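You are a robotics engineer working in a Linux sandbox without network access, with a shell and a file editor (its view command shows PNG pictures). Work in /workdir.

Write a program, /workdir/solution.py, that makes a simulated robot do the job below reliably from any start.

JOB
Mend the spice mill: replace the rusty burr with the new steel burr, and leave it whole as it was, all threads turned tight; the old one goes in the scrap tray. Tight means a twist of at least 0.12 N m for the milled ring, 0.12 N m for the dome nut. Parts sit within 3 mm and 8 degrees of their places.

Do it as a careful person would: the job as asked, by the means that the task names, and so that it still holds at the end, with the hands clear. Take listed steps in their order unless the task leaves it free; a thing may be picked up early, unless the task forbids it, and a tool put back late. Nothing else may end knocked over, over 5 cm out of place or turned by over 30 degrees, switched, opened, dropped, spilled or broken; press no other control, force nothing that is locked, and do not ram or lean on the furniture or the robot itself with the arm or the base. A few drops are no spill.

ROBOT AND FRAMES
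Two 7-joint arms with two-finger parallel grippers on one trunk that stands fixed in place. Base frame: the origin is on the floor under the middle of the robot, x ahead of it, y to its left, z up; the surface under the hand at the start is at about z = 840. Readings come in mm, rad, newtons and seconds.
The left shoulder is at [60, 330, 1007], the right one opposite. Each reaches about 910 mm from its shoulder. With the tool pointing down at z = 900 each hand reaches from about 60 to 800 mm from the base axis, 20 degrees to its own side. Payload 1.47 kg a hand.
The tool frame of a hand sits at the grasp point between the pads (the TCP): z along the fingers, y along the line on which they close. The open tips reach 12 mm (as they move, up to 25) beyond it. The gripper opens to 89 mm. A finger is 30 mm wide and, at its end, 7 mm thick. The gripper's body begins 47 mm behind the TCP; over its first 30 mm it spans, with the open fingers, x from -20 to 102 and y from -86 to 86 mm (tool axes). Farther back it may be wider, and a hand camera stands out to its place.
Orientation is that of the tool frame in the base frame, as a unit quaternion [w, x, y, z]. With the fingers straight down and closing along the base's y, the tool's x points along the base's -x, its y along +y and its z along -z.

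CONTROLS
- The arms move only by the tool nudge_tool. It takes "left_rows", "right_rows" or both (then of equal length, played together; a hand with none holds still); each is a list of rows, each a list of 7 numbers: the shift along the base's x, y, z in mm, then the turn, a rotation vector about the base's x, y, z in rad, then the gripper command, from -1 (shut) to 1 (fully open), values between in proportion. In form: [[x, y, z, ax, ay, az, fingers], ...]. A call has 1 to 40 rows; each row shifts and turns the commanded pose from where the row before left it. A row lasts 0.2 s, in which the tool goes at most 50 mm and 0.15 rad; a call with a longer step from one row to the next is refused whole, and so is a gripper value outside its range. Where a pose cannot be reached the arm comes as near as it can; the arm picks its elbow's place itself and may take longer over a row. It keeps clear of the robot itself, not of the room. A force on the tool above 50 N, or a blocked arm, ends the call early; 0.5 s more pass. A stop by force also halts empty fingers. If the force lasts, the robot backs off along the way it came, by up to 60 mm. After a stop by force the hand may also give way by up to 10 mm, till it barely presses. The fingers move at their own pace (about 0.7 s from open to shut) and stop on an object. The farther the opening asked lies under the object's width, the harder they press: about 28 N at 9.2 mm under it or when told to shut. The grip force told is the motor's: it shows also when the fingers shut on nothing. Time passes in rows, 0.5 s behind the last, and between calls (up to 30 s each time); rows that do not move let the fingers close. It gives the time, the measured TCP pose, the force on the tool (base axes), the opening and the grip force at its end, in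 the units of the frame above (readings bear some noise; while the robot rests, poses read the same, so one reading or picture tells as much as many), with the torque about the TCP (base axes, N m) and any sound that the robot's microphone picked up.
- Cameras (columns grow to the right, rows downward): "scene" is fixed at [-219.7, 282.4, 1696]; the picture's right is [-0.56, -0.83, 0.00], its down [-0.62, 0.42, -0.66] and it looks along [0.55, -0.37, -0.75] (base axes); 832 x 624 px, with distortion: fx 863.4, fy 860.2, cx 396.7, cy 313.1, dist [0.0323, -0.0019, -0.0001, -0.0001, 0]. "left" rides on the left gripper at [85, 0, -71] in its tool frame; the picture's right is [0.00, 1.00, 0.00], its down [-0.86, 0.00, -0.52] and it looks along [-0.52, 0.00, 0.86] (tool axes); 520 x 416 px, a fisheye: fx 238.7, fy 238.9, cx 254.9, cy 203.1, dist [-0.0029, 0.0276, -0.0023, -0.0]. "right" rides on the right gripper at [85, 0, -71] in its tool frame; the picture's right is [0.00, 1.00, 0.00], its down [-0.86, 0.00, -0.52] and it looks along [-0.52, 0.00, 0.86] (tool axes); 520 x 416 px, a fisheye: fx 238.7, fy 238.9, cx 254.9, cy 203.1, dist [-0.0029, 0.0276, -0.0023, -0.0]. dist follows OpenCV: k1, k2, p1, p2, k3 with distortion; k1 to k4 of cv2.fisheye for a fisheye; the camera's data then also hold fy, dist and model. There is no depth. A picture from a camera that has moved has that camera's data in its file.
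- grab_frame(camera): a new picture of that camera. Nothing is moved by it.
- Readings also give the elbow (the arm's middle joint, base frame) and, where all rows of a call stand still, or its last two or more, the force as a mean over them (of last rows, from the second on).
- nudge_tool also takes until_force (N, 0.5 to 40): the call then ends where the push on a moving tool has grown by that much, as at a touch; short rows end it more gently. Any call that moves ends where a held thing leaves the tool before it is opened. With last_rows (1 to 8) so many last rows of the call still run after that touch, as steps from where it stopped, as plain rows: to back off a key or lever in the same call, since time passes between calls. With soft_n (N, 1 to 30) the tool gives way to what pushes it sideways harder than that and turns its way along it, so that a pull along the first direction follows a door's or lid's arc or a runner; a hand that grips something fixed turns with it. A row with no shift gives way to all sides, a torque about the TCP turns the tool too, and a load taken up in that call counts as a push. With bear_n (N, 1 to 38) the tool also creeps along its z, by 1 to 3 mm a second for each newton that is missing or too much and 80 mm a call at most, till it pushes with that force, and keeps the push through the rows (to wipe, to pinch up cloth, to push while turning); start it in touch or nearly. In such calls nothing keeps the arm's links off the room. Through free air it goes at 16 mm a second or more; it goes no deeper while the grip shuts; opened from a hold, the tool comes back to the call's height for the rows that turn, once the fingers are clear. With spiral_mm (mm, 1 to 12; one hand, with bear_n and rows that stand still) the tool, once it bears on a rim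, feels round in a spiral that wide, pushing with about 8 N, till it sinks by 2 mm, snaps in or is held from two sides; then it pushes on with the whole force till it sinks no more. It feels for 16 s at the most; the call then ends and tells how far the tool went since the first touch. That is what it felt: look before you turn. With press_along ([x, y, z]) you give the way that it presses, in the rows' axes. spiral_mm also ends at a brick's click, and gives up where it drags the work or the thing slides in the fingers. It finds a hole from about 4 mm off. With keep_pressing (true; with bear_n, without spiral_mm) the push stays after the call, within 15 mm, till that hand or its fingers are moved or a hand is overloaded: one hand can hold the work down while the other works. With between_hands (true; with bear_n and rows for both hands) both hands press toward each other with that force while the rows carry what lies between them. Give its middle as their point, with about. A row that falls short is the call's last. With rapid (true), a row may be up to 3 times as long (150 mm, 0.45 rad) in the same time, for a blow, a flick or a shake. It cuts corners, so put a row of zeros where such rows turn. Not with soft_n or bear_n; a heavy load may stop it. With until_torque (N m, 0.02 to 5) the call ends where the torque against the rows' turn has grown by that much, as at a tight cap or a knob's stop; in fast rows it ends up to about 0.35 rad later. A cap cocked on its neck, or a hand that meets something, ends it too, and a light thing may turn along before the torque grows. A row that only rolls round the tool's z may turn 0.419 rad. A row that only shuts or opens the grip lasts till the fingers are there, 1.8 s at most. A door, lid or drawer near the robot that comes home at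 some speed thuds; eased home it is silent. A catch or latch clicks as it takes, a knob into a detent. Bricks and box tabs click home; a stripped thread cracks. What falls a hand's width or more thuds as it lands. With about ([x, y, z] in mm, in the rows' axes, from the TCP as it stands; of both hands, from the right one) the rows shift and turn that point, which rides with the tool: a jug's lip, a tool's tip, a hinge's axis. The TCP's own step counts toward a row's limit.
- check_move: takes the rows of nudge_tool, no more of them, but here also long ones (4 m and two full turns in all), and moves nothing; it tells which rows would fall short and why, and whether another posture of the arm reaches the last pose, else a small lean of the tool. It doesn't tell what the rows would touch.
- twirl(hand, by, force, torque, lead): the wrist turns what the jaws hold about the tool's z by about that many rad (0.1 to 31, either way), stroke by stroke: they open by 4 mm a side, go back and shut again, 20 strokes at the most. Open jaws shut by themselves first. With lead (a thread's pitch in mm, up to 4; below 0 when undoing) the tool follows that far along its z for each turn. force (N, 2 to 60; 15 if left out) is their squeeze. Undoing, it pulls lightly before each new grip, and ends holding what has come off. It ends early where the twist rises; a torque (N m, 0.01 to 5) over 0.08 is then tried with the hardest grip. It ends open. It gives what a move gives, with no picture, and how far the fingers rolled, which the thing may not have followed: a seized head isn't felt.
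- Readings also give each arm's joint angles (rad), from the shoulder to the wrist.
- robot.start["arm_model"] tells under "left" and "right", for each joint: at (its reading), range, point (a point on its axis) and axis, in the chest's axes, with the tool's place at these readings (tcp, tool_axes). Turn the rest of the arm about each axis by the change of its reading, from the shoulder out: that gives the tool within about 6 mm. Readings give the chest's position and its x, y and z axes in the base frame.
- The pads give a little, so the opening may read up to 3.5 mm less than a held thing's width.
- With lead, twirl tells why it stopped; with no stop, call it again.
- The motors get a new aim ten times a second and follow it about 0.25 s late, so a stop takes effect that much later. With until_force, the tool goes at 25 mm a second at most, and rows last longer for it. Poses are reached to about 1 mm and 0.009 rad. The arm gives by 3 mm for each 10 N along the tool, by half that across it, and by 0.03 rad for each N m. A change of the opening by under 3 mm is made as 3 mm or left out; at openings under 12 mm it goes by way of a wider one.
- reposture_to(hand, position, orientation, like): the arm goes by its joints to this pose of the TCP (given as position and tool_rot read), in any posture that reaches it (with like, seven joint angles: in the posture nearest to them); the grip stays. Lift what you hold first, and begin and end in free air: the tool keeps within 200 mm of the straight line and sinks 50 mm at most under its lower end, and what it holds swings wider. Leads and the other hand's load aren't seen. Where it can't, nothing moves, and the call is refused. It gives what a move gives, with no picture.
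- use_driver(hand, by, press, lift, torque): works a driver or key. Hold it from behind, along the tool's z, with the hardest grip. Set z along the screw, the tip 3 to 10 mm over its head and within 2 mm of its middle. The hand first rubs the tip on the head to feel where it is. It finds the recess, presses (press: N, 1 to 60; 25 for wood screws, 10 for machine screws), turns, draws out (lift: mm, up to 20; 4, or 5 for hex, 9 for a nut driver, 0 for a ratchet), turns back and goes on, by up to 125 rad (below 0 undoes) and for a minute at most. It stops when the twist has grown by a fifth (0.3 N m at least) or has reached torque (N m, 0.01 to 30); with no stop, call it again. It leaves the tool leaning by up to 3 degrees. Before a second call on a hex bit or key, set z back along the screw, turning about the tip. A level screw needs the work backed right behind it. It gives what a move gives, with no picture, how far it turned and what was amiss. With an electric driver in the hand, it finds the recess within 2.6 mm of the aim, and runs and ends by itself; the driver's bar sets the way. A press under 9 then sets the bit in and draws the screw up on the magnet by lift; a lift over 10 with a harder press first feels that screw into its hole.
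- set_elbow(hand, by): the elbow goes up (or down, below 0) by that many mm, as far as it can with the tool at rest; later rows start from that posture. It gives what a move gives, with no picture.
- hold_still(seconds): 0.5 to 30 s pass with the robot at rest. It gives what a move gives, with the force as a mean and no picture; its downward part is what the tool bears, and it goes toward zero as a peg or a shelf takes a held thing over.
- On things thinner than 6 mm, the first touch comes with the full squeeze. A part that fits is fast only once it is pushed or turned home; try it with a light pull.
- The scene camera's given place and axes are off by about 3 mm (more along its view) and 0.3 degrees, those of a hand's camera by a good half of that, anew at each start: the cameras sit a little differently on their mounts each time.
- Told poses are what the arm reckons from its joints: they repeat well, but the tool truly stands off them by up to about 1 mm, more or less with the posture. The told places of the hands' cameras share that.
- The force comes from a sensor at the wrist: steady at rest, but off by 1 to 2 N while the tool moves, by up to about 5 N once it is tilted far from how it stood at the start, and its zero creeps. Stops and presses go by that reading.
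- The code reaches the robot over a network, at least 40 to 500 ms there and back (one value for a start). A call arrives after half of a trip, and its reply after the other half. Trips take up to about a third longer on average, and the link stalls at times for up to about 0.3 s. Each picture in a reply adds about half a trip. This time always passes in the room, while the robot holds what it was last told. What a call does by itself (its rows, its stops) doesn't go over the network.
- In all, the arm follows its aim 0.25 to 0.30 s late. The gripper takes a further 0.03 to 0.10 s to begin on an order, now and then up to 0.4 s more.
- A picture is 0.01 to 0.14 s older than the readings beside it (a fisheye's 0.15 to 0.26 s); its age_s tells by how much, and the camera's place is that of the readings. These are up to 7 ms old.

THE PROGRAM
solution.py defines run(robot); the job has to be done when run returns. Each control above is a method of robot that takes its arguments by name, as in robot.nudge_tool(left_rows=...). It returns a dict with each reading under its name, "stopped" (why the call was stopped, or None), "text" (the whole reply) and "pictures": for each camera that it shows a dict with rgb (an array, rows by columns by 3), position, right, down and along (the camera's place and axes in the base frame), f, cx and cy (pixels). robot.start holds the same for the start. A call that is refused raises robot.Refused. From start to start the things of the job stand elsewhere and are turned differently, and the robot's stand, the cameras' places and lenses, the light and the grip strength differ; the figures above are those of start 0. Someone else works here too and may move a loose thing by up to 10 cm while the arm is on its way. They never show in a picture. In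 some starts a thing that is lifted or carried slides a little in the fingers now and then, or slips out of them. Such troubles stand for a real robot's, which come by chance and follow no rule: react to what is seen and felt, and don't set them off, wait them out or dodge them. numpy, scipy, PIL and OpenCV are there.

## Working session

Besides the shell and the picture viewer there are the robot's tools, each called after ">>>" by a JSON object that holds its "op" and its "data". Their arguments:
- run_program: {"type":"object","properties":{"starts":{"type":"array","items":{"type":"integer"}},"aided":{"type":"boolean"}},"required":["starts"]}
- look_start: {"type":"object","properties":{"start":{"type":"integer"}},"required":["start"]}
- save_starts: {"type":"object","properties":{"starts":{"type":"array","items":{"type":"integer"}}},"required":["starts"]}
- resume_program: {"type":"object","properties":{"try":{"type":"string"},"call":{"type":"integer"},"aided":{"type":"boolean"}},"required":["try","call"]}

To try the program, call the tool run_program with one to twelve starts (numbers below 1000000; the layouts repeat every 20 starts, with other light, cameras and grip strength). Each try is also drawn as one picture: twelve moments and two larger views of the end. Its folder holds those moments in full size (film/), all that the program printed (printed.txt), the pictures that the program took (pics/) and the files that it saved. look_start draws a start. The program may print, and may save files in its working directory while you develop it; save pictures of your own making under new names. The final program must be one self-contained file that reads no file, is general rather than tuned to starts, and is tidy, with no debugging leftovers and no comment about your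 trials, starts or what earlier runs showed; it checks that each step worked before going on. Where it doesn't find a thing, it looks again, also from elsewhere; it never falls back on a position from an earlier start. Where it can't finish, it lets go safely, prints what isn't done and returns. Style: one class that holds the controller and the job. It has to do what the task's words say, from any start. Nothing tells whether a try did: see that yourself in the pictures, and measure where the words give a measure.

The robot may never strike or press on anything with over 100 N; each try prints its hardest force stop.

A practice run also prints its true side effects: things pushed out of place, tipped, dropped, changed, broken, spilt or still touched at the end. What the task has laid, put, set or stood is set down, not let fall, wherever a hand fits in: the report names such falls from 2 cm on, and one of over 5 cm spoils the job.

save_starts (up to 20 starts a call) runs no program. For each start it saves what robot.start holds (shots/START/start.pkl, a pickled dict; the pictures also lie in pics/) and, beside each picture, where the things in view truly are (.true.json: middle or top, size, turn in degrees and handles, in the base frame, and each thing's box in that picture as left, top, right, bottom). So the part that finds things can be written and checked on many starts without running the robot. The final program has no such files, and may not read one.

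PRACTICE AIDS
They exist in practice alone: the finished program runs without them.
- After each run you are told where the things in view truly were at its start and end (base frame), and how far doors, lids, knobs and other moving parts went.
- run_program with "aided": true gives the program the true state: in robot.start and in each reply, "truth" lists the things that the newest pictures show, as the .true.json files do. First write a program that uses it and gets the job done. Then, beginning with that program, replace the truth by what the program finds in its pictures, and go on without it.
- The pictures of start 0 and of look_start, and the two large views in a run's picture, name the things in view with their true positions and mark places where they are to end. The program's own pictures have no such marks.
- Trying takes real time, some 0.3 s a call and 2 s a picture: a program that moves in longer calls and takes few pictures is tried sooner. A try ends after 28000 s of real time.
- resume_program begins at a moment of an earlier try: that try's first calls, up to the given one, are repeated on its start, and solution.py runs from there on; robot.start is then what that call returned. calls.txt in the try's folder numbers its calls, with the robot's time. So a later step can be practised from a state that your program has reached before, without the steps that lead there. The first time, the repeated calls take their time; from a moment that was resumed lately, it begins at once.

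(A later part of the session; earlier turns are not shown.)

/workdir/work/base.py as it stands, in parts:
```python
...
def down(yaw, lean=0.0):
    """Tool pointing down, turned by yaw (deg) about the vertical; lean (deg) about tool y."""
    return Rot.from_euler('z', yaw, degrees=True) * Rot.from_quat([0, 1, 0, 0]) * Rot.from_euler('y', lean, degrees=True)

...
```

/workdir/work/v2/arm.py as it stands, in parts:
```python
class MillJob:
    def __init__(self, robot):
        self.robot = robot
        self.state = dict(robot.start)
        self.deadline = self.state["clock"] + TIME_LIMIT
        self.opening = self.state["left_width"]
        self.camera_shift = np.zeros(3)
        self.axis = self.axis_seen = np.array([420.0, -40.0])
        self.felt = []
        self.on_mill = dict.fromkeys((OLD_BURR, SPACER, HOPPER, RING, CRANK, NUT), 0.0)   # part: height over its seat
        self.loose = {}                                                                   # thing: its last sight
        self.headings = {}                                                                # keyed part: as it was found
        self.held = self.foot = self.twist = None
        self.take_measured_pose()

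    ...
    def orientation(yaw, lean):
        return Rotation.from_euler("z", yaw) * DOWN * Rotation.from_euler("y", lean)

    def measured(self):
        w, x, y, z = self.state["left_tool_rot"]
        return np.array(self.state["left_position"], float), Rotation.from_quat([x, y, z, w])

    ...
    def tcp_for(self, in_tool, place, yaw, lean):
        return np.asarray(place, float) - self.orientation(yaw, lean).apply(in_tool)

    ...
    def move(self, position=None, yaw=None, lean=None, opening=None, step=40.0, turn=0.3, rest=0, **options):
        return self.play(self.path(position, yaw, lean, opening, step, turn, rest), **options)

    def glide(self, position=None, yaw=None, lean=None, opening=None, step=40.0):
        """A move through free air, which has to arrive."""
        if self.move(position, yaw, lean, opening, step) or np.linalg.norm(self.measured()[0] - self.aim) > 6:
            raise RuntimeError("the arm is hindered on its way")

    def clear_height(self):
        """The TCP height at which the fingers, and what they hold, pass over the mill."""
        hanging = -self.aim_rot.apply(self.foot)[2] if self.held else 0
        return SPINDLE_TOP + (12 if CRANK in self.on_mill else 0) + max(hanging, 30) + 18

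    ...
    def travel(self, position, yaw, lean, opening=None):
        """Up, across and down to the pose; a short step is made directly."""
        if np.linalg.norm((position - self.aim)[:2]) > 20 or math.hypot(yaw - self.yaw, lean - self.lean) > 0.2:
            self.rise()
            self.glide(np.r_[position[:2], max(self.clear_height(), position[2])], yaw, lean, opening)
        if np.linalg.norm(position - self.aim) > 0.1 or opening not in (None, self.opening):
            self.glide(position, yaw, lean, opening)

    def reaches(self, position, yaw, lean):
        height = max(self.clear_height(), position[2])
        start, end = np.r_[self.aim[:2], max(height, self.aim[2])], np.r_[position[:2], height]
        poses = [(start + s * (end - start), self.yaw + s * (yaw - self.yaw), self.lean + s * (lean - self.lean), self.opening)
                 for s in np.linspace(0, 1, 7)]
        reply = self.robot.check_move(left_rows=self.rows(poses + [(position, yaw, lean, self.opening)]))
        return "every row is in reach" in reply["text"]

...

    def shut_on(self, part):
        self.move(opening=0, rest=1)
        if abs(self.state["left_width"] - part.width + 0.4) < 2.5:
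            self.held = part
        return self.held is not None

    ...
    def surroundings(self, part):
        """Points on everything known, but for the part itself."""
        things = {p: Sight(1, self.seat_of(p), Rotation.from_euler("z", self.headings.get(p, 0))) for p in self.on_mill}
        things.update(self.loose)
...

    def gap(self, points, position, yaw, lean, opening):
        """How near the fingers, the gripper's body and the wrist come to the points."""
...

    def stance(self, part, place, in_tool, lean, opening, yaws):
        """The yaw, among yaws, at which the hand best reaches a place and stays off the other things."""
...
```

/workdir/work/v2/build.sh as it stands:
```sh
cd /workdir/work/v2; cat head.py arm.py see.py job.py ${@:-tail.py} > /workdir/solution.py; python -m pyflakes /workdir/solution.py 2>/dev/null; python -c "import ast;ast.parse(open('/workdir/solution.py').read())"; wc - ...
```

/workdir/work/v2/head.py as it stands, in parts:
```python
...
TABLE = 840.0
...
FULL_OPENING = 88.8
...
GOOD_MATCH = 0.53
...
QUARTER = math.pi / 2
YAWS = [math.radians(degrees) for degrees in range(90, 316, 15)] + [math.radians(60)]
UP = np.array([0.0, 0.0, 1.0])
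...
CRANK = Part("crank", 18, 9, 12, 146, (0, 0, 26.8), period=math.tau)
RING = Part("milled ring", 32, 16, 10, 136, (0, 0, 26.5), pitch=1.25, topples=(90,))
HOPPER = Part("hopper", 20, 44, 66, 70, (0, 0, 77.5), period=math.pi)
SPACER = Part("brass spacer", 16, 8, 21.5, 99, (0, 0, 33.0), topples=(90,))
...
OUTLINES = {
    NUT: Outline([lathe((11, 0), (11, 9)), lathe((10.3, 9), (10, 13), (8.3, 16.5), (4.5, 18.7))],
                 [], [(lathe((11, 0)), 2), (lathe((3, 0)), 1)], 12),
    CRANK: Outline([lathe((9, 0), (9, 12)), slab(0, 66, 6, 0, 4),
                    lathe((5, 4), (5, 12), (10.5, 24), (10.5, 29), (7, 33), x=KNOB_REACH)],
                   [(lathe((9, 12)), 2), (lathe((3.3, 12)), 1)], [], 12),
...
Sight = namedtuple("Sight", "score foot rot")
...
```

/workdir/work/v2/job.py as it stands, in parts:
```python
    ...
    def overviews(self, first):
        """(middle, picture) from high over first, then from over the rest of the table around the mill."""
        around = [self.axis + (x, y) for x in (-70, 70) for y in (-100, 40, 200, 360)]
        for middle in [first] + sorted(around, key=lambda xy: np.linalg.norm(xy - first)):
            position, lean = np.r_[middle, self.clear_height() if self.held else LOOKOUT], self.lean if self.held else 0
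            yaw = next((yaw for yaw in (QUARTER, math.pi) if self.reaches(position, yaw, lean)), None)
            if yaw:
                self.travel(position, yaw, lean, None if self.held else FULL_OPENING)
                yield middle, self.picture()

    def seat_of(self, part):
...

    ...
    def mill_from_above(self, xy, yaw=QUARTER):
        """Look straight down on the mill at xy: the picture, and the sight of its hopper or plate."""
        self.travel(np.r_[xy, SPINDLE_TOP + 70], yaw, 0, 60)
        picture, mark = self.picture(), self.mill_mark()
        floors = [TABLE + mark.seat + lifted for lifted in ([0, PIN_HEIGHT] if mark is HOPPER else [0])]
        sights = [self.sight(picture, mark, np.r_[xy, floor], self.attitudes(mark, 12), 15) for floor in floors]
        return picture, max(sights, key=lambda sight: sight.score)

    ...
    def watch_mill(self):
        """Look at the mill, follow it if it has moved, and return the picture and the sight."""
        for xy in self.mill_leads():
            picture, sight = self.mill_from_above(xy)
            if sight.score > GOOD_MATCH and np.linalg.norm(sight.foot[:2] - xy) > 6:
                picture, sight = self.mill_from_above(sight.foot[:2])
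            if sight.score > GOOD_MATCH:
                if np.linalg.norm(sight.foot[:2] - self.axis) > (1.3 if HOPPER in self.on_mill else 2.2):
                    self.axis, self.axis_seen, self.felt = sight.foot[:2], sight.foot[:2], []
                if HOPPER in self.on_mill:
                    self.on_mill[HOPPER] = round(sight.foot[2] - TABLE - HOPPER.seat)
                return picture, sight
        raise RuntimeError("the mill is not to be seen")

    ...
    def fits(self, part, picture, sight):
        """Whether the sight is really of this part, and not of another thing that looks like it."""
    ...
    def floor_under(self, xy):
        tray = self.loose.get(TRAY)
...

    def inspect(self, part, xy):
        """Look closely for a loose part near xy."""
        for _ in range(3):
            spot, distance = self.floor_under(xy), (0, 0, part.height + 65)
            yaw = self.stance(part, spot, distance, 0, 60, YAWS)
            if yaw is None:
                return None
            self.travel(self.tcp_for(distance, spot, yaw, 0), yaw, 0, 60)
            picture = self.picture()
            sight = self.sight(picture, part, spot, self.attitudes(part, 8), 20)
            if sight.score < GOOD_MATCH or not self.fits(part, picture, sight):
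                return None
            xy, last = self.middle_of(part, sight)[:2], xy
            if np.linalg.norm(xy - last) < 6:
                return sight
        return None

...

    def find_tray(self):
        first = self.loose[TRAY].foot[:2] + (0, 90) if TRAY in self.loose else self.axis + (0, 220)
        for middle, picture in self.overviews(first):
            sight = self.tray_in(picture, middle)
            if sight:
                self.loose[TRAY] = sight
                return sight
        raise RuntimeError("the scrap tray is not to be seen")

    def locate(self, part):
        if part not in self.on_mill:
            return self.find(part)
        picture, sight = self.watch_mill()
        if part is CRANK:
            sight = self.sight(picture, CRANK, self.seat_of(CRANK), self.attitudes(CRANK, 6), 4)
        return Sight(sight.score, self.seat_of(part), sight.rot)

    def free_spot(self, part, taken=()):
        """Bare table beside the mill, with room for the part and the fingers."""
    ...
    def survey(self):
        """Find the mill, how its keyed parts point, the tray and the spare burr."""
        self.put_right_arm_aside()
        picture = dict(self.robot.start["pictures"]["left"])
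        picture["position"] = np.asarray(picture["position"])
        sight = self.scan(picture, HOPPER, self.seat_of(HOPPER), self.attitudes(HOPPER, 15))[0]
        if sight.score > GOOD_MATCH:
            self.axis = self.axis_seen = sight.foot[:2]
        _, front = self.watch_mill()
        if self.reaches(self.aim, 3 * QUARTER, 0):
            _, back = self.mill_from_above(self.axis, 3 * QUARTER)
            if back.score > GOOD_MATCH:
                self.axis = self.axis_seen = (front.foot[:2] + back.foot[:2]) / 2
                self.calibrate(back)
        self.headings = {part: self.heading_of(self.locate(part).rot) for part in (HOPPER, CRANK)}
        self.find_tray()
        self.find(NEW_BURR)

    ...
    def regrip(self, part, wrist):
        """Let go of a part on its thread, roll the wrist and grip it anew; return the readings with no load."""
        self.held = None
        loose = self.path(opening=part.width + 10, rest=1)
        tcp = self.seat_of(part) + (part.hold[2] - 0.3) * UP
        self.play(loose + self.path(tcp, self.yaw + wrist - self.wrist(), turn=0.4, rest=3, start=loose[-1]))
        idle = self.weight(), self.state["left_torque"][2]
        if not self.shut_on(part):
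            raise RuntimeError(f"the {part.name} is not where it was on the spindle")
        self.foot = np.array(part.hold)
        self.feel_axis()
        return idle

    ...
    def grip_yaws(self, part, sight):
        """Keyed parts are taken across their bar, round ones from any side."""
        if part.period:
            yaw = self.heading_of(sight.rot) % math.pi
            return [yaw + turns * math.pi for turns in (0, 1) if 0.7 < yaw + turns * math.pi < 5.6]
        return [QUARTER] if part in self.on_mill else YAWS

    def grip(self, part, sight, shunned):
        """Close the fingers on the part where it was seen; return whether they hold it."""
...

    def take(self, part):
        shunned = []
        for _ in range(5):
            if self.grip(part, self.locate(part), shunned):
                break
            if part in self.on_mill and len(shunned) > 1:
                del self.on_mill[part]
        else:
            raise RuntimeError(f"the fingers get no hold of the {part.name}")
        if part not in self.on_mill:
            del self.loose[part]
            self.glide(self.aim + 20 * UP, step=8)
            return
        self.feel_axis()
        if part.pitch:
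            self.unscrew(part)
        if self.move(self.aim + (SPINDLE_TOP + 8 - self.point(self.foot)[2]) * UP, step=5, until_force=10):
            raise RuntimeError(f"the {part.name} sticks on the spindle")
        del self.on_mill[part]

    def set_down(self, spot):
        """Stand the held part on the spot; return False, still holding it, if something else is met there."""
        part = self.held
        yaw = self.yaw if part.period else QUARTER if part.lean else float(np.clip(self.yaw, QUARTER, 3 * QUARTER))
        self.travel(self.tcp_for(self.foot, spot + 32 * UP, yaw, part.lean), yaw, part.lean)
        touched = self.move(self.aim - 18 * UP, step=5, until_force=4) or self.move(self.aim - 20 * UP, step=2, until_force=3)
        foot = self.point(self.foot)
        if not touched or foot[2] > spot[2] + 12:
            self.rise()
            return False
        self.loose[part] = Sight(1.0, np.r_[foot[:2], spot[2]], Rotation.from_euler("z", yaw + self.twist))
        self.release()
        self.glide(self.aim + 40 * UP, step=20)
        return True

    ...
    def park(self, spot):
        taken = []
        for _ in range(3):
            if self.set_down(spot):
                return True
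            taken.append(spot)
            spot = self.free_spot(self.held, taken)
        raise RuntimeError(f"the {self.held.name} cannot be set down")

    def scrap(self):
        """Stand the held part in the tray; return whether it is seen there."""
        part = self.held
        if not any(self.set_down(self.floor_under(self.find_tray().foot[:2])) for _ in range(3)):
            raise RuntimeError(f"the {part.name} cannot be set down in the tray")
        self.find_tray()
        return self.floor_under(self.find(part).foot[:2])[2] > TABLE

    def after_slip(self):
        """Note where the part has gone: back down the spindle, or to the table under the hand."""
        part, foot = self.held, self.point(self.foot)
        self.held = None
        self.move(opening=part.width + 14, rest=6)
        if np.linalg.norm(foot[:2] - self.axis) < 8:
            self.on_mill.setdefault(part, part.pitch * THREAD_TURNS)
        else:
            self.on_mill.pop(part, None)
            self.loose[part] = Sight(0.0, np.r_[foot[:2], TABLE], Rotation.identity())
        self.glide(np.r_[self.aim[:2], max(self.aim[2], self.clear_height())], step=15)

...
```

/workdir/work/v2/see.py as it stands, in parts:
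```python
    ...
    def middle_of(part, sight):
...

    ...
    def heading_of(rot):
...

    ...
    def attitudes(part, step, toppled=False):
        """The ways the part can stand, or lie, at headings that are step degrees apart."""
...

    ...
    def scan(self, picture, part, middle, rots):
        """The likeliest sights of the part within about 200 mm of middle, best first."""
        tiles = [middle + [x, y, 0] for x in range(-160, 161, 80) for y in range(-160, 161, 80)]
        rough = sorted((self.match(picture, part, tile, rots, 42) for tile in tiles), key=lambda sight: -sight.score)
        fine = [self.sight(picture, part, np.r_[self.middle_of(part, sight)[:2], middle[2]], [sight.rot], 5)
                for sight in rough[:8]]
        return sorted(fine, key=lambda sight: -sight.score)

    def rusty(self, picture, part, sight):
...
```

>>> {"op": "run_program", "data": {"starts": [17,2], "aided": true}}

```text
start 17: the program ran to its end; ended at 65 s after 56 calls; force stops 0; side effects: none; picture: runs/018_start17/film.png
truly, at the start (base frame, mm): new steel burr middle [323.0, -187.0, 855.0], turned 69.0 degrees; brass spacer middle [370.0, -80.0, 950.0], turned -90.0 degrees; mill hopper middle [370.0, -80.0, 943.0], turned -90.0 degrees; mill crank middle [370.0, -112.0, 1002.0], turned -90.0 degrees; milled ring middle [370.0, -80.0, 981.0], turned -90.0 degrees; dome nut middle [370.0, -80.0, 1007.0], turned -90.0 degrees; rusty burr middle [370.0, -80.0, 924.0], turned -90.0 degrees; scrap top [390.0, 63.0, 844.0], turned -86.0 degrees; scrap tray middle [390.0, 63.0, 851.0], turned -86.0 degrees; spice mill base middle [370.0, -80.0, 923.0], turned -90.0 degrees; walnut middle [602.0, 52.0, 857.0], turned -166.0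 degrees; spice mill leaflet middle [320.0, -375.0, 840.0], turned -90.0 degrees; walnut middle [630.0, 104.0, 857.0], turned 86.0 degrees; nut bowl middle [630.0, 70.0, 859.0], turned 90.0 degrees; walnut middle [645.0, 62.0, 859.0], turned -31.0 degrees
truly, at the end (base frame, mm): new steel burr middle [323.0, -187.0, 855.0], turned 69.0 degrees; brass spacer middle [370.0, -80.0, 950.0], turned -90.0 degrees; mill hopper middle [370.0, -80.0, 943.0], turned -90.0 degrees; mill crank middle [370.0, -112.0, 1002.0], turned -89.0 degrees; milled ring middle [370.0, -80.0, 981.0], turned -89.0 degrees; dome nut middle [370.0, -80.0, 1007.0], turned -89.0 degrees; rusty burr middle [370.0, -80.0, 924.0], turned -90.0 degrees; scrap top [390.0, 63.0, 844.0], turned -86.0 degrees; spice mill base middle [370.0, -80.0, 923.0], turned -90.0 degrees; spice mill leaflet middle [320.0, -375.0, 840.0], turned -90.0 degrees; scrap tray middle [390.0, 63.0, 851.0], turned -86.0 degrees
The mill is whole again with the steel burr; the rusty burr is in the scrap tray.
END 64.9 56 gf 0.2

start 2: the program ran to its end; ended at 44 s after 28 calls; force stops 0; side effects: none; picture: runs/018_start2/film.png
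truly, at the start (base frame, mm): new steel burr middle [226.0, -33.0, 854.0], turned -95.0 degrees; brass spacer middle [370.0, -80.0, 950.0], turned -90.0 degrees; mill hopper middle [370.0, -80.0, 943.0], turned -90.0 degrees; mill crank middle [370.0, -112.0, 1002.0], turned -90.0 degrees; milled ring middle [370.0, -80.0, 981.0], turned -90.0 degrees; dome nut middle [370.0, -80.0, 1007.0], turned -90.0 degrees; rusty burr middle [370.0, -80.0, 924.0], turned -90.0 degrees; scrap top [278.0, 96.0, 844.0], turned 148.0 degrees; spice mill base middle [370.0, -80.0, 923.0], turned -90.0 degrees; scrap tray middle [278.0, 96.0, 851.0], turned 148.0 degrees; walnut middle [602.0, 52.0, 857.0], turned -166.0 degrees; spice mill leaflet middle [320.0, -375.0, 840.0], turned -90.0 degrees; walnut middle [630.0, 104.0, 857.0], turned 86.0 degrees; nut bowl middle [630.0, 70.0, 859.0], turned 90.0 degrees
truly, at the end (base frame, mm): new steel burr middle [226.0, -33.0, 854.0], turned -95.0 degrees; brass spacer middle [370.0, -80.0, 950.0], turned -90.0 degrees; mill hopper middle [370.0, -80.0, 943.0], turned -90.0 degrees; mill crank middle [370.0, -112.0, 1002.0], turned -90.0 degrees; milled ring middle [370.0, -80.0, 981.0], turned -90.0 degrees; dome nut middle [370.0, -80.0, 1007.0], turned -90.0 degrees; rusty burr middle [370.0, -80.0, 924.0], turned -90.0 degrees; scrap top [278.0, 96.0, 844.0], turned 148.0 degrees; spice mill base middle [370.0, -80.0, 923.0], turned -90.0 degrees; scrap tray middle [278.0, 96.0, 851.0], turned 148.0 degrees; spice mill leaflet middle [320.0, -375.0, 840.0], turned -90.0 degrees
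The mill is whole again with the steel burr; the rusty burr is in the scrap tray.
END 44.1 28 gf 0.2
```

```bash
cd /workdir/runs; cut -c1-230 018_start17/log.txt; grep "##" 018_start2/log.txt | cut -c1-200
```

```text
1 2.6 put_right_arm_aside<survey p 383.1 82.1 1196.6 F -0.1 0.3 -0.3 tz 0.0 w 89.0 q 0.59 -2.49 
   ## scan pic hopper [420. -40. 910.] -> [S(0.70 [370.9 -80.2 910. ] h91.5 t0) S(0.70 [370.9 -80.2 910. ] h91.5 t0) S(0.69 [371.  -80.2 910. ] h93.8 t0) S(0.61 [370.2 -79.7 910. ] h61.5 t0)] axis [420. -40.] TRUE [370, -80] y-90 
2 8.1 travel<mill_from_above p 371.2 -80.7 1076.9 F 0.2 0.5 -0.4 tz 0.01 w 60.2 q 0.69 -0.63 
3 9.2 mill_from_above<watch_mill p 371.5 -80.2 1076.8 F -0.0 0.2 -0.3 tz -0.01 w 60.2 q 0.69 -0.63 
4 9.2 PIC 0 mill_from_above<watch_mill<survey
   ## mill_from_above [370.9 -80.2] -> [pic S(0.65 [371.3 -79.1 910. ] h90.0 t0)] axis [370.9 -80.2] TRUE [370, -80] y-90 t0 z840 
6 12.9 travel<mill_from_above p 371.0 -80.4 1076.7 F 0.3 0.1 0.1 tz 0.0 w 60.2 q 0.81 2.5 
7 14.0 mill_from_above<survey p 371.0 -80.3 1076.7 F 0.1 0.2 -0.1 tz 0.0 w 60.2 q 0.81 2.5 
8 14.0 PIC 1 mill_from_above<survey<run
   ## mill_from_above [370.9 -80.2] 4.71 -> [pic S(0.65 [367.5 -80.4 910. ] h105.0 t0)] axis [370.9 -80.2] TRUE [370, -80] y-90 t0 z840 
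   ## calibrate S(0.65 [367.5 -80.4 910. ] h105.0 t0) -> None axis [369.4 -79.7] TRUE [370, -80] y-90 t0 z840 shift [0.7 1.9 0. ]
9 17.8 travel<mill_from_above p 370.0 -79.9 1076.6 F 0.3 0.0 -0.6 tz -0.01 w 60.2 q 0.64 -0.62 
10 18.9 mill_from_above<watch_mill p 370.0 -79.9 1076.7 F 0.2 0.2 -0.6 tz -0.01 w 60.2 q 0.64 -0.62 
11 18.9 PIC 2 mill_from_above<watch_mill<locate
   ## mill_from_above [369.4 -79.7] -> [pic S(0.64 [369.1 -79.5 910. ] h90.8 t0)] axis [369.4 -79.7] TRUE [370, -80] y-90 t0 z840 
   ## locate hopper -> S(0.64 [369.4 -79.7 910. ] h90.8 t0) axis [369.4 -79.7] TRUE [370, -80] y-90 t0 z910 
12 20.7 mill_from_above<watch_mill p 370.0 -79.9 1076.7 F 0.2 0.2 -0.6 tz -0.01 w 60.2 q 0.64 -0.62 
13 20.7 PIC 3 mill_from_above<watch_mill<locate
   ## mill_from_above [369.4 -79.7] -> [pic S(0.66 [369.4 -79.4 910. ] h90.0 t0)] axis [369.4 -79.7] TRUE [370, -80] y-90 t0 z840 
   ## locate crank -> S(0.46 [369.4 -79.7 986. ] h-90.0 t0) axis [369.4 -79.7] TRUE [370, -112] y-90 t0 z986 
15 25.3 travel<overviews p 370.3 139.5 1139.8 F 0.3 0.0 0.2 tz 0.0 w 89.0 q 0.53 -1.03 
16 27.2 overviews<find_tray p 370.1 140.6 1139.9 F 0.2 0.1 -0.1 tz 0.0 w 89.0 q 0.53 -1.03 
17 27.2 PIC 4 overviews<find_tray<survey
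   ## find_tray -> S(1.00 [389.3  63.4 840. ] h93.7 t0) axis [369.4 -79.7] TRUE [370, -80] y-90 t0 z840 
19 28.9 travel<overviews p 369.6 49.7 1139.5 F 0.0 0.1 0.2 tz 0.0 w 89.0 q 0.58 -0.86 
20 29.9 overviews<leads p 369.5 50.2 1139.3 F 0.2 0.2 -0.1 tz 0.0 w 89.0 q 0.58 -0.86 
21 29.9 PIC 5 overviews<leads<find
   ## scan pic steel burr [369.4  50.3 840. ] -> [S(0.52 [ 370.5 -118.1  840. ] h0.0 t0) S(0.26 [ 335.9 -133.4  840. ] h0.0 t0) S(0.26 [414.7 100.3 840. ] h0.0 t0) S(0.26 [399.1 -59.2 840. ] h0.0 t0)] axis [369.4 -79.7] TRUE [323,
23 32.0 travel<overviews p 300.0 120.5 1139.9 F 0.1 0.3 -0.2 tz -0.01 w 89.0 q 0.58 -0.91 
24 33.1 overviews<leads p 300.1 119.5 1139.8 F 0.2 0.1 -0.3 tz -0.01 w 89.0 q 0.58 -0.91 
25 33.1 PIC 6 overviews<leads<find
   ## scan pic steel burr [299.4 120.3 840. ] -> [S(0.33 [416.8 -74.9 840. ] h0.0 t0) S(0.33 [416.8 -74.9 840. ] h0.0 t0) S(0.33 [412.8 102.  840. ] h0.0 t0) S(0.27 [197.3 -70.5 840. ] h0.0 t0)] axis [369.4 -79.7] TRUE [323, -187]
27 35.2 travel<overviews p 440.7 120.2 1139.8 F -0.3 0.3 0.2 tz 0.0 w 89.0 q 0.51 -1.07 
28 36.3 overviews<leads p 440.3 120.1 1139.3 F 0.2 0.4 -0.3 tz 0.0 w 89.0 q 0.51 -1.07 
29 36.3 PIC 7 overviews<leads<find
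   ## scan pic steel burr [439.4 120.3 840. ] -> [S(0.39 [633.  107.1 840. ] h0.0 t0) S(0.39 [605.8  51.3 840. ] h0.0 t0) S(0.30 [342.4 -69.9 840. ] h0.0 t0) S(0.27 [548.5 141.3 840. ] h0.0 t0)] axis [369.4 -79.7] TRUE [323, -187]
31 38.8 travel<overviews p 300.4 -39.6 1139.7 F 0.6 0.5 -0.2 tz 0.0 w 89.0 q 0.7 -0.6 
32 39.9 overviews<leads p 300.0 -40.0 1139.8 F 0.3 0.3 -0.2 tz 0.0 w 89.0 q 0.7 -0.6 
33 39.9 PIC 8 overviews<leads<find
   ## scan pic steel burr [299.4 -39.7 840. ] -> [S(0.49 [429.7 -43.3 840. ] h0.0 t0) S(0.43 [382.8 -18.7 840. ] h0.0 t0) S(0.41 [ 429.7 -161.1  840. ] h0.0 t0) S(0.41 [ 429.7 -161.1  840. ] h0.0 t0)] axis [369.4 -79.7] TRUE [323,
35 42.0 travel<overviews p 440.1 -40.3 1140.2 F -0.3 0.0 0.4 tz 0.0 w 89.0 q 0.61 -0.77 
36 43.0 overviews<leads p 440.1 -39.9 1139.4 F 0.1 0.2 -0.2 tz -0.01 w 89.0 q 0.61 -0.77 
37 43.0 PIC 9 overviews<leads<find
   ## scan pic steel burr [439.4 -39.7 840. ] -> [S(0.59 [312.3 -40.1 840. ] h0.0 t0) S(0.59 [312.3 -40.1 840. ] h0.0 t0) S(0.45 [ 322.4 -187.3  840. ] h0.0 t0) S(0.43 [604.2  56.9 840. ] h0.0 t0)] axis [369.4 -79.7] TRUE [323, -1
39 46.3 travel<overviews p 299.9 280.5 1139.1 F 0.1 0.2 -0.4 tz 0.0 w 89.0 q 0.46 -1.23 
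40 47.4 overviews<leads p 299.7 280.2 1139.3 F 0.2 0.2 -0.1 tz 0.0 w 89.0 q 0.46 -1.23 
41 47.4 PIC 10 overviews<leads<find
   ## scan pic steel burr [299.4 280.3 840. ] -> [S(0.30 [367.6  93.9 840. ] h0.0 t0) S(0.29 [457.8  78.5 840. ] h0.0 t0) S(0.28 [198.  90. 840.] h0.0 t0) S(0.25 [130.1 330.9 840. ] h0.0 t0)] axis [369.4 -79.7] TRUE [323, -187] y6
43 49.5 travel<overviews p 440.8 280.3 1139.8 F 0.1 0.4 0.2 tz -0.01 w 89.0 q 0.47 -1.37 
44 50.5 overviews<leads p 439.8 280.2 1139.1 F -0.0 0.1 -0.1 tz -0.01 w 89.0 q 0.47 -1.36 
45 50.5 PIC 11 overviews<leads<find
   ## scan pic steel burr [439.4 280.3 840. ] -> [S(0.40 [599.5 359.6 840. ] h0.0 t0) S(0.37 [633.9 107.6 840. ] h0.0 t0) S(0.30 [405.3  96.  840. ] h0.0 t0) S(0.30 [412.2  96.9 840. ] h0.0 t0)] axis [369.4 -79.7] TRUE [323, -187]
47 54.7 travel<overviews p 299.3 -180.4 1139.8 F 0.4 0.5 -0.3 tz 0.0 w 89.0 q 0.92 -0.37 
48 55.8 overviews<leads p 299.4 -180.2 1139.8 F 0.2 0.5 -0.1 tz 0.0 w 89.0 q 0.92 -0.37 
49 55.8 PIC 12 overviews<leads<find
   ## scan pic steel burr [ 299.4 -179.7  840. ] -> [S(0.52 [ 321.8 -186.5  840. ] h0.0 t0) S(0.40 [ 371.6 -259.1  840. ] h0.0 t0) S(0.40 [441.4 -26.7 840. ] h0.0 t0) S(0.37 [379.2 -20.6 840. ] h0.0 t0)] axis [369.4 -79.7] TRUE [3
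   ## rusty pic steel burr S(0.52 [ 321.8 -186.5  840. ] h0.0 t0) -> False axis [369.4 -79.7] TRUE [323, -187] y69 t2 z840 
   ## stance steel burr [ 321.8 -186.5  840. ] [0 0 94] -> 1.05 axis [369.4 -79.7] TRUE [323, -187] y69 t2 z840 
51 57.9 travel<inspect p 321.6 -187.1 1067.2 F -0.4 0.0 -0.1 tz 0.0 w 60.2 q 0.82 -0.91 
52 59.4 travel<inspect p 321.5 -186.8 934.5 F -0.8 -0.4 1.1 tz 0.01 w 60.2 q 0.83 -0.9 
53 60.5 inspect<find p 321.7 -186.4 934.4 F -0.8 -0.8 0.2 tz 0.0 w 60.2 q 0.83 -0.9 
54 60.5 PIC 13 inspect<find<survey
   ## rusty pic steel burr S(0.72 [ 322.9 -186.7  840. ] h0.0 t0) -> False axis [369.4 -79.7] TRUE [323, -187] y69 t2 z840 
   ## inspect steel burr [ 321.8 -186.5] -> S(0.72 [ 322.9 -186.7  840. ] h0.0 t0) axis [369.4 -79.7] TRUE [323, -187] y69 t2 z840 
   ## survey -> None axis [369.4 -79.7] TRUE [370, -80] y-90 t0 z840 
55 62.0 release<withdraw p 321.6 -186.4 934.4 F -0.4 -0.5 0.0 tz 0.0 w 72.0 q 0.82 -0.9 
56 64.9 withdraw<run p 321.9 -186.2 1139.2 F 0.6 0.1 -0.4 tz -0.01 w 72.0 q 0.9 -0.92 
   ## scan pic hopper [420. -40. 910.] -> [S(0.72 [368.8 -79.5 910. ] h90.0 t0) S(0.72 [368.8 -79.5 910. ] h90.0 t0) S(0.69 [369.6 -80.2 910. ] h93.8 t0) S(0.35 [281.7  99.3 910. ] h111.0 t0)] axis [4
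   ## mill_from_above [368.8 -79.5] -> [pic S(0.69 [371.1 -79.4 910. ] h90.0 t0)] axis [368.8 -79.5] TRUE [370, -80] y-90 t0 z840 
   ## mill_from_above [371.1 -79.4] 4.71 -> [pic S(0.66 [367.4 -78.2 910. ] h108.0 t0)] axis [371.1 -79.4] TRUE [370, -80] y-90 t0 z840 
   ## calibrate S(0.66 [367.4 -78.2 910. ] h108.0 t0) -> None axis [369.2 -78.8] TRUE [370, -80] y-90 t0 z840 shift [-0.6  1.9  0. ]
   ## mill_from_above [369.2 -78.8] -> [pic S(0.70 [369.1 -78.6 910. ] h90.0 t0)] axis [369.2 -78.8] TRUE [370, -80] y-90 t0 z840 
   ## locate hopper -> S(0.70 [369.2 -78.8 910. ] h90.0 t0) axis [369.2 -78.8] TRUE [370, -80] y-90 t0 z910 
   ## mill_from_above [369.2 -78.8] -> [pic S(0.69 [369.1 -78.6 910. ] h90.0 t0)] axis [369.2 -78.8] TRUE [370, -80] y-90 t0 z840 
   ## locate crank -> S(0.44 [369.2 -78.8 986. ] h-90.0 t0) axis [369.2 -78.8] TRUE [370, -112] y-90 t0 z986 
   ## find_tray -> S(1.00 [277.1  97.7 840. ] h147.7 t0) axis [369.2 -78.8] TRUE [370, -80] y-90 t0 z840 
   ## scan pic steel burr [369.2  51.2 840. ] -> [S(0.72 [226.7 -30.9 840. ] h0.0 t0) S(0.49 [ 370.1 -117.3  840. ] h0.0 t0) S(0.30 [495.   88.6 840. ] h0.0 t0) S(0.30 [495.   88.6 840. ] h0.0 t0)] ax
   ## rusty pic steel burr S(0.72 [226.7 -30.9 840. ] h0.0 t0) -> False axis [369.2 -78.8] TRUE [226, -33] y-95 t0 z840 
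   ## stance steel burr [226.7 -30.9 840. ] [0 0 94] -> 1.57 axis [369.2 -78.8] TRUE [226, -33] y-95 t0 z840 
   ## rusty pic steel burr S(0.71 [225.2 -31.6 840. ] h0.0 t0) -> False axis [369.2 -78.8] TRUE [226, -33] y-95 t0 z840 
   ## inspect steel burr [226.7 -30.9] -> S(0.71 [225.2 -31.6 840. ] h0.0 t0) axis [369.2 -78.8] TRUE [226, -33] y-95 t0 z840 
   ## survey -> None axis [369.2 -78.8] TRUE [370, -80] y-90 t0 z840 
```

```bash
cd /workdir/work/v2; python - <<'E'
s=open('job.py').read()
def rep(a,b):
    global s
    assert s.count(a)==1,a
    s=s.replace(a,b)
rep('''        around = [self.axis + (x, y) for x in (-70, 70) for y in (-100, 40, 200, 360)]
        for middle in [first] + sorted(around, key=lambda xy: np.linalg.norm(xy - first)):
''','''        around = [self.axis + (x, y) for x in (-20, -110, 90) for y in (-90, 130, 350)]
        for middle in [first] + [xy for xy in around if np.linalg.norm(xy - first) > 50]:
''')
rep('''        sights = [self.sight(picture, mark, np.r_[xy, floor], self.attitudes(mark, 12), 15) for floor in floors]
''','''        rots = self.attitudes(mark, 10)
        if self.headings:
            rots = [Rotation.from_euler("z", self.headings[HOPPER])]
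        sights = [self.sight(picture, mark, np.r_[xy, floor], rots, 15) for floor in floors]
''')
rep('''        _, front = self.watch_mill()
''','''        picture, front = self.watch_mill()
        crank = self.sight(picture, CRANK, self.seat_of(CRANK), self.attitudes(CRANK, 6), 4)
        self.headings = {HOPPER: self.heading_of(front.rot), CRANK: self.heading_of(crank.rot)}
''')
rep('''        self.headings = {part: self.heading_of(self.locate(part).rot) for part in (HOPPER, CRANK)}
''','')
rep('''        return Sight(sight.score, self.seat_of(part), sight.rot)
''','''        if part is HOPPER and not self.on_mill[HOPPER]:
            self.headings[HOPPER] = self.heading_of(sight.rot)
        return Sight(sight.score, self.seat_of(part), sight.rot)
''')
a=s.index('    def inspect('); b=s.index('    def find_tray(')
s=s[:a]+'''    def inspect(self, part, xy, sure):
        """Look closely for a loose part near xy; from higher up first, unless it is sure to be there."""
        for _ in range(4):
            spot, distance = self.floor_under(xy), (0, 0, part.height + (65 if sure else 130))
            yaw = self.stance(part, spot, distance, 0, FULL_OPENING, YAWS)
            if yaw is None:
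                return None
            self.travel(self.tcp_for(distance, spot, yaw, 0), yaw, 0, FULL_OPENING)
            picture = self.picture()
            sight = self.sight(picture, part, spot, self.attitudes(part, 8), 25)
            if part in self.fallen and part.topples:
                lying = self.sight(picture, part, spot, self.attitudes(part, 20, toppled=True), 25)
                sight = lying if lying.score > sight.score + 0.03 else sight
            if sight.score < GOOD_MATCH or not self.fits(part, picture, sight):
                return None
            xy, last = self.middle_of(part, sight)[:2], xy
            if sure and np.linalg.norm(xy - last) < 6:
                return sight
            sure = True
        return None

    def leads(self, part):
        """Places where a loose part may be, and whether it was left just there."""
        first = self.axis + (0, 130)
        if part in self.loose:
            first = self.middle_of(part, self.loose[part])[:2]
            yield first, part not in self.fallen
        self.fallen.add(part)
        rots = self.attitudes(part, 12) + self.attitudes(part, 30, toppled=True) * (part in self.loose)
        for middle, picture in self.overviews(first):
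            sights = self.scan(picture, part, np.r_[middle, TABLE], rots)
            for sight in [s for s in sights if s.score > 0.45 and self.fits(part, picture, s)][:2]:
                yield self.middle_of(part, sight)[:2], False

    def find(self, part):
        sight = next(filter(None, (self.inspect(part, xy, sure) for xy, sure in self.leads(part))), None)
        if sight is None:
            raise RuntimeError(f"the {part.name} is not to be seen")
        if part is HOPPER and (sight.rot * self.loose[part].rot.inv()).magnitude() > QUARTER:
            sight = sight._replace(rot=sight.rot * Rotation.from_euler("z", math.pi))
        self.loose[part] = sight
        self.fallen.discard(part)
        return sight

'''+s[b:]
rep('''            yaw = self.heading_of(sight.rot) % math.pi
            return [yaw + turns * math.pi for turns in (0, 1) if 0.7 < yaw + turns * math.pi < 5.6]
''','''            yaw = self.heading_of(sight.rot) % math.pi
            return [yaw for yaw in (yaw, yaw + math.pi) if 0.7 < yaw < 5.6]
''')
rep('''            if self.grip(part, self.locate(part), shunned):
                break
            if part in self.on_mill and len(shunned) > 1:
                del self.on_mill[part]
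''','''            sight = self.locate(part)
            if sight.rot.apply(UP)[2] < 0.9:
                self.stand_up(part, sight)
            elif self.grip(part, sight, shunned):
                break
            elif part in self.on_mill and len(shunned) > 1:
                del self.on_mill[part]
                self.loose[part] = Sight(0.0, np.r_[self.axis + (0, 100), TABLE], sight.rot)
                self.fallen.add(part)
''')
rep('''        for _ in range(5):
            sight = self.locate''','''        for _ in range(8):
            sight = self.locate''')
rep('''    def take(self, part):
''','''    def stand_up(self, part, sight):
        """Take a toppled part from above, lean the hand so that the part comes about upright, and set it down."""
        axis, middle = sight.rot.apply(UP), self.middle_of(part, sight)
        spot = self.free_spot(part)
        foot_end = math.atan2(-axis[1], -axis[0]) % math.tau
        choices = [(foot_end, RIGHTING_LEAN), ((foot_end + math.pi) % math.tau, RIGHTING_LEAN if part is SPACER else 0)]
        if axis[2] < -0.99:
            choices = [(yaw, RIGHTING_LEAN) for yaw in (math.pi, QUARTER, 3 * QUARTER)]
        points = sight.foot + sight.rot.apply(np.vstack(OUTLINES[part].bodies))
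        opening, self.fallen = 2 * part.radius + 16, self.fallen | {part}
        for yaw, lean in choices:
            overhang = -self.orientation(yaw, 0).inv().apply(points - middle)[:, 0].min()
            hold = np.array([min(0, overhang - 19) if lean else 0, 0, 26.5])
            place = self.floor_under(middle[:2])
            tcp = self.tcp_for(hold, place, yaw, 0)
            if 0.7 < yaw < 5.6 and self.gap(self.surroundings(part), tcp, yaw, 0, opening) > 2 and self.reaches(tcp, yaw, 0):
                break
        else:
            raise RuntimeError(f"the {part.name} lies where the hand cannot take it")
        self.travel(tcp + (2 * part.radius + 6) * UP, yaw, 0, opening)
        if self.move(tcp, step=5, until_force=6) or not self.shut_on(part, 2 * part.radius):
            self.move(opening=opening, rest=1)
            return
        position, rot = self.measured()
        points = rot.inv().apply(points - position)
        self.foot, self.twist = points[self.orientation(0, lean).apply(points)[:, 2].argmin()] * [1, 0, 1], 0
        del self.loose[part]
        self.glide(self.aim + 20 * UP, step=8)
        yaw = self.stance(part, spot, self.foot, lean, opening, YAWS if lean else [QUARTER])
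        if yaw is None or not self.set_down(spot, yaw, lean):
            raise RuntimeError(f"there is no room to stand the {part.name} up")

    def take(self, part):
''')
rep('''    def set_down(self, spot):''','''    def set_down(self, spot, yaw, lean):''')
rep('''        yaw = self.yaw if part.period else QUARTER if part.lean else float(np.clip(self.yaw, QUARTER, 3 * QUARTER))
        self.travel(self.tcp_for(self.foot, spot + 32 * UP, yaw, part.lean), yaw, part.lean)
''','''        self.travel(self.tcp_for(self.foot, spot + 32 * UP, yaw, lean), yaw, lean)
''')
rep('''        taken = []
        for _ in range(3):
            if self.set_down(spot):''','''        taken, yaw = [], self.yaw if self.held.period else float(np.clip(self.yaw, QUARTER, 3 * QUARTER))
        for _ in range(3):
            if self.set_down(spot, yaw, self.lean):''')
rep('self.set_down(self.floor_under(self.find_tray().foot[:2])) for','self.set_down(self.floor_under(self.find_tray().foot[:2]), QUARTER, part.lean) for')
rep('''            self.loose[part] = Sight(0.0, np.r_[foot[:2], TABLE], Rotation.identity())
''','''            self.loose[part] = Sight(0.0, np.r_[foot[:2], TABLE], Rotation.from_euler("z", self.yaw + self.twist))
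            self.fallen.add(part)
''')
s=s.replace('self.shut_on(part)','self.shut_on(part, part.width)')
open('job.py','w').write(s)
s=open('arm.py').read()
rep('''    def shut_on(self, part):
        self.move(opening=0, rest=1)
        if abs(self.state["left_width"] - part.width + 0.4) < 2.5:
''','''    def shut_on(self, part, width):
        self.move(opening=0, rest=1)
        if abs(self.state["left_width"] - width + 0.4) < 2.5:
''')
rep('''        self.held = self.foot''','''        self.fallen = set()                                                               # parts that may lie anyhow
        self.held = self.foot''')
rep('''        hanging = -self.aim_rot.apply(self.foot)[2] if self.held else 0
''','''        hanging = np.linalg.norm(self.foot) if self.held else 0
''')
open('arm.py','w').write(s)
s=open('head.py').read()
rep('GOOD_MATCH','RIGHTING_LEAN = math.radians(68)\nGOOD_MATCH')
rep('pitch=1.25, topples=(90,))','pitch=1.25)')
open('head.py','w').write(s)
s=open('see.py').read()
rep('''        return sorted(fine, key=lambda sight: -sight.score)
''','''        fine.sort(key=lambda sight: -sight.score)
        return [s for i, s in enumerate(fine) if all(np.linalg.norm(s.foot - other.foot) > 20 for other in fine[:i])]
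''')
open('see.py','w').write(s)
E
sh build.sh dev.py
```

```text
920 /workdir/solution.py
```

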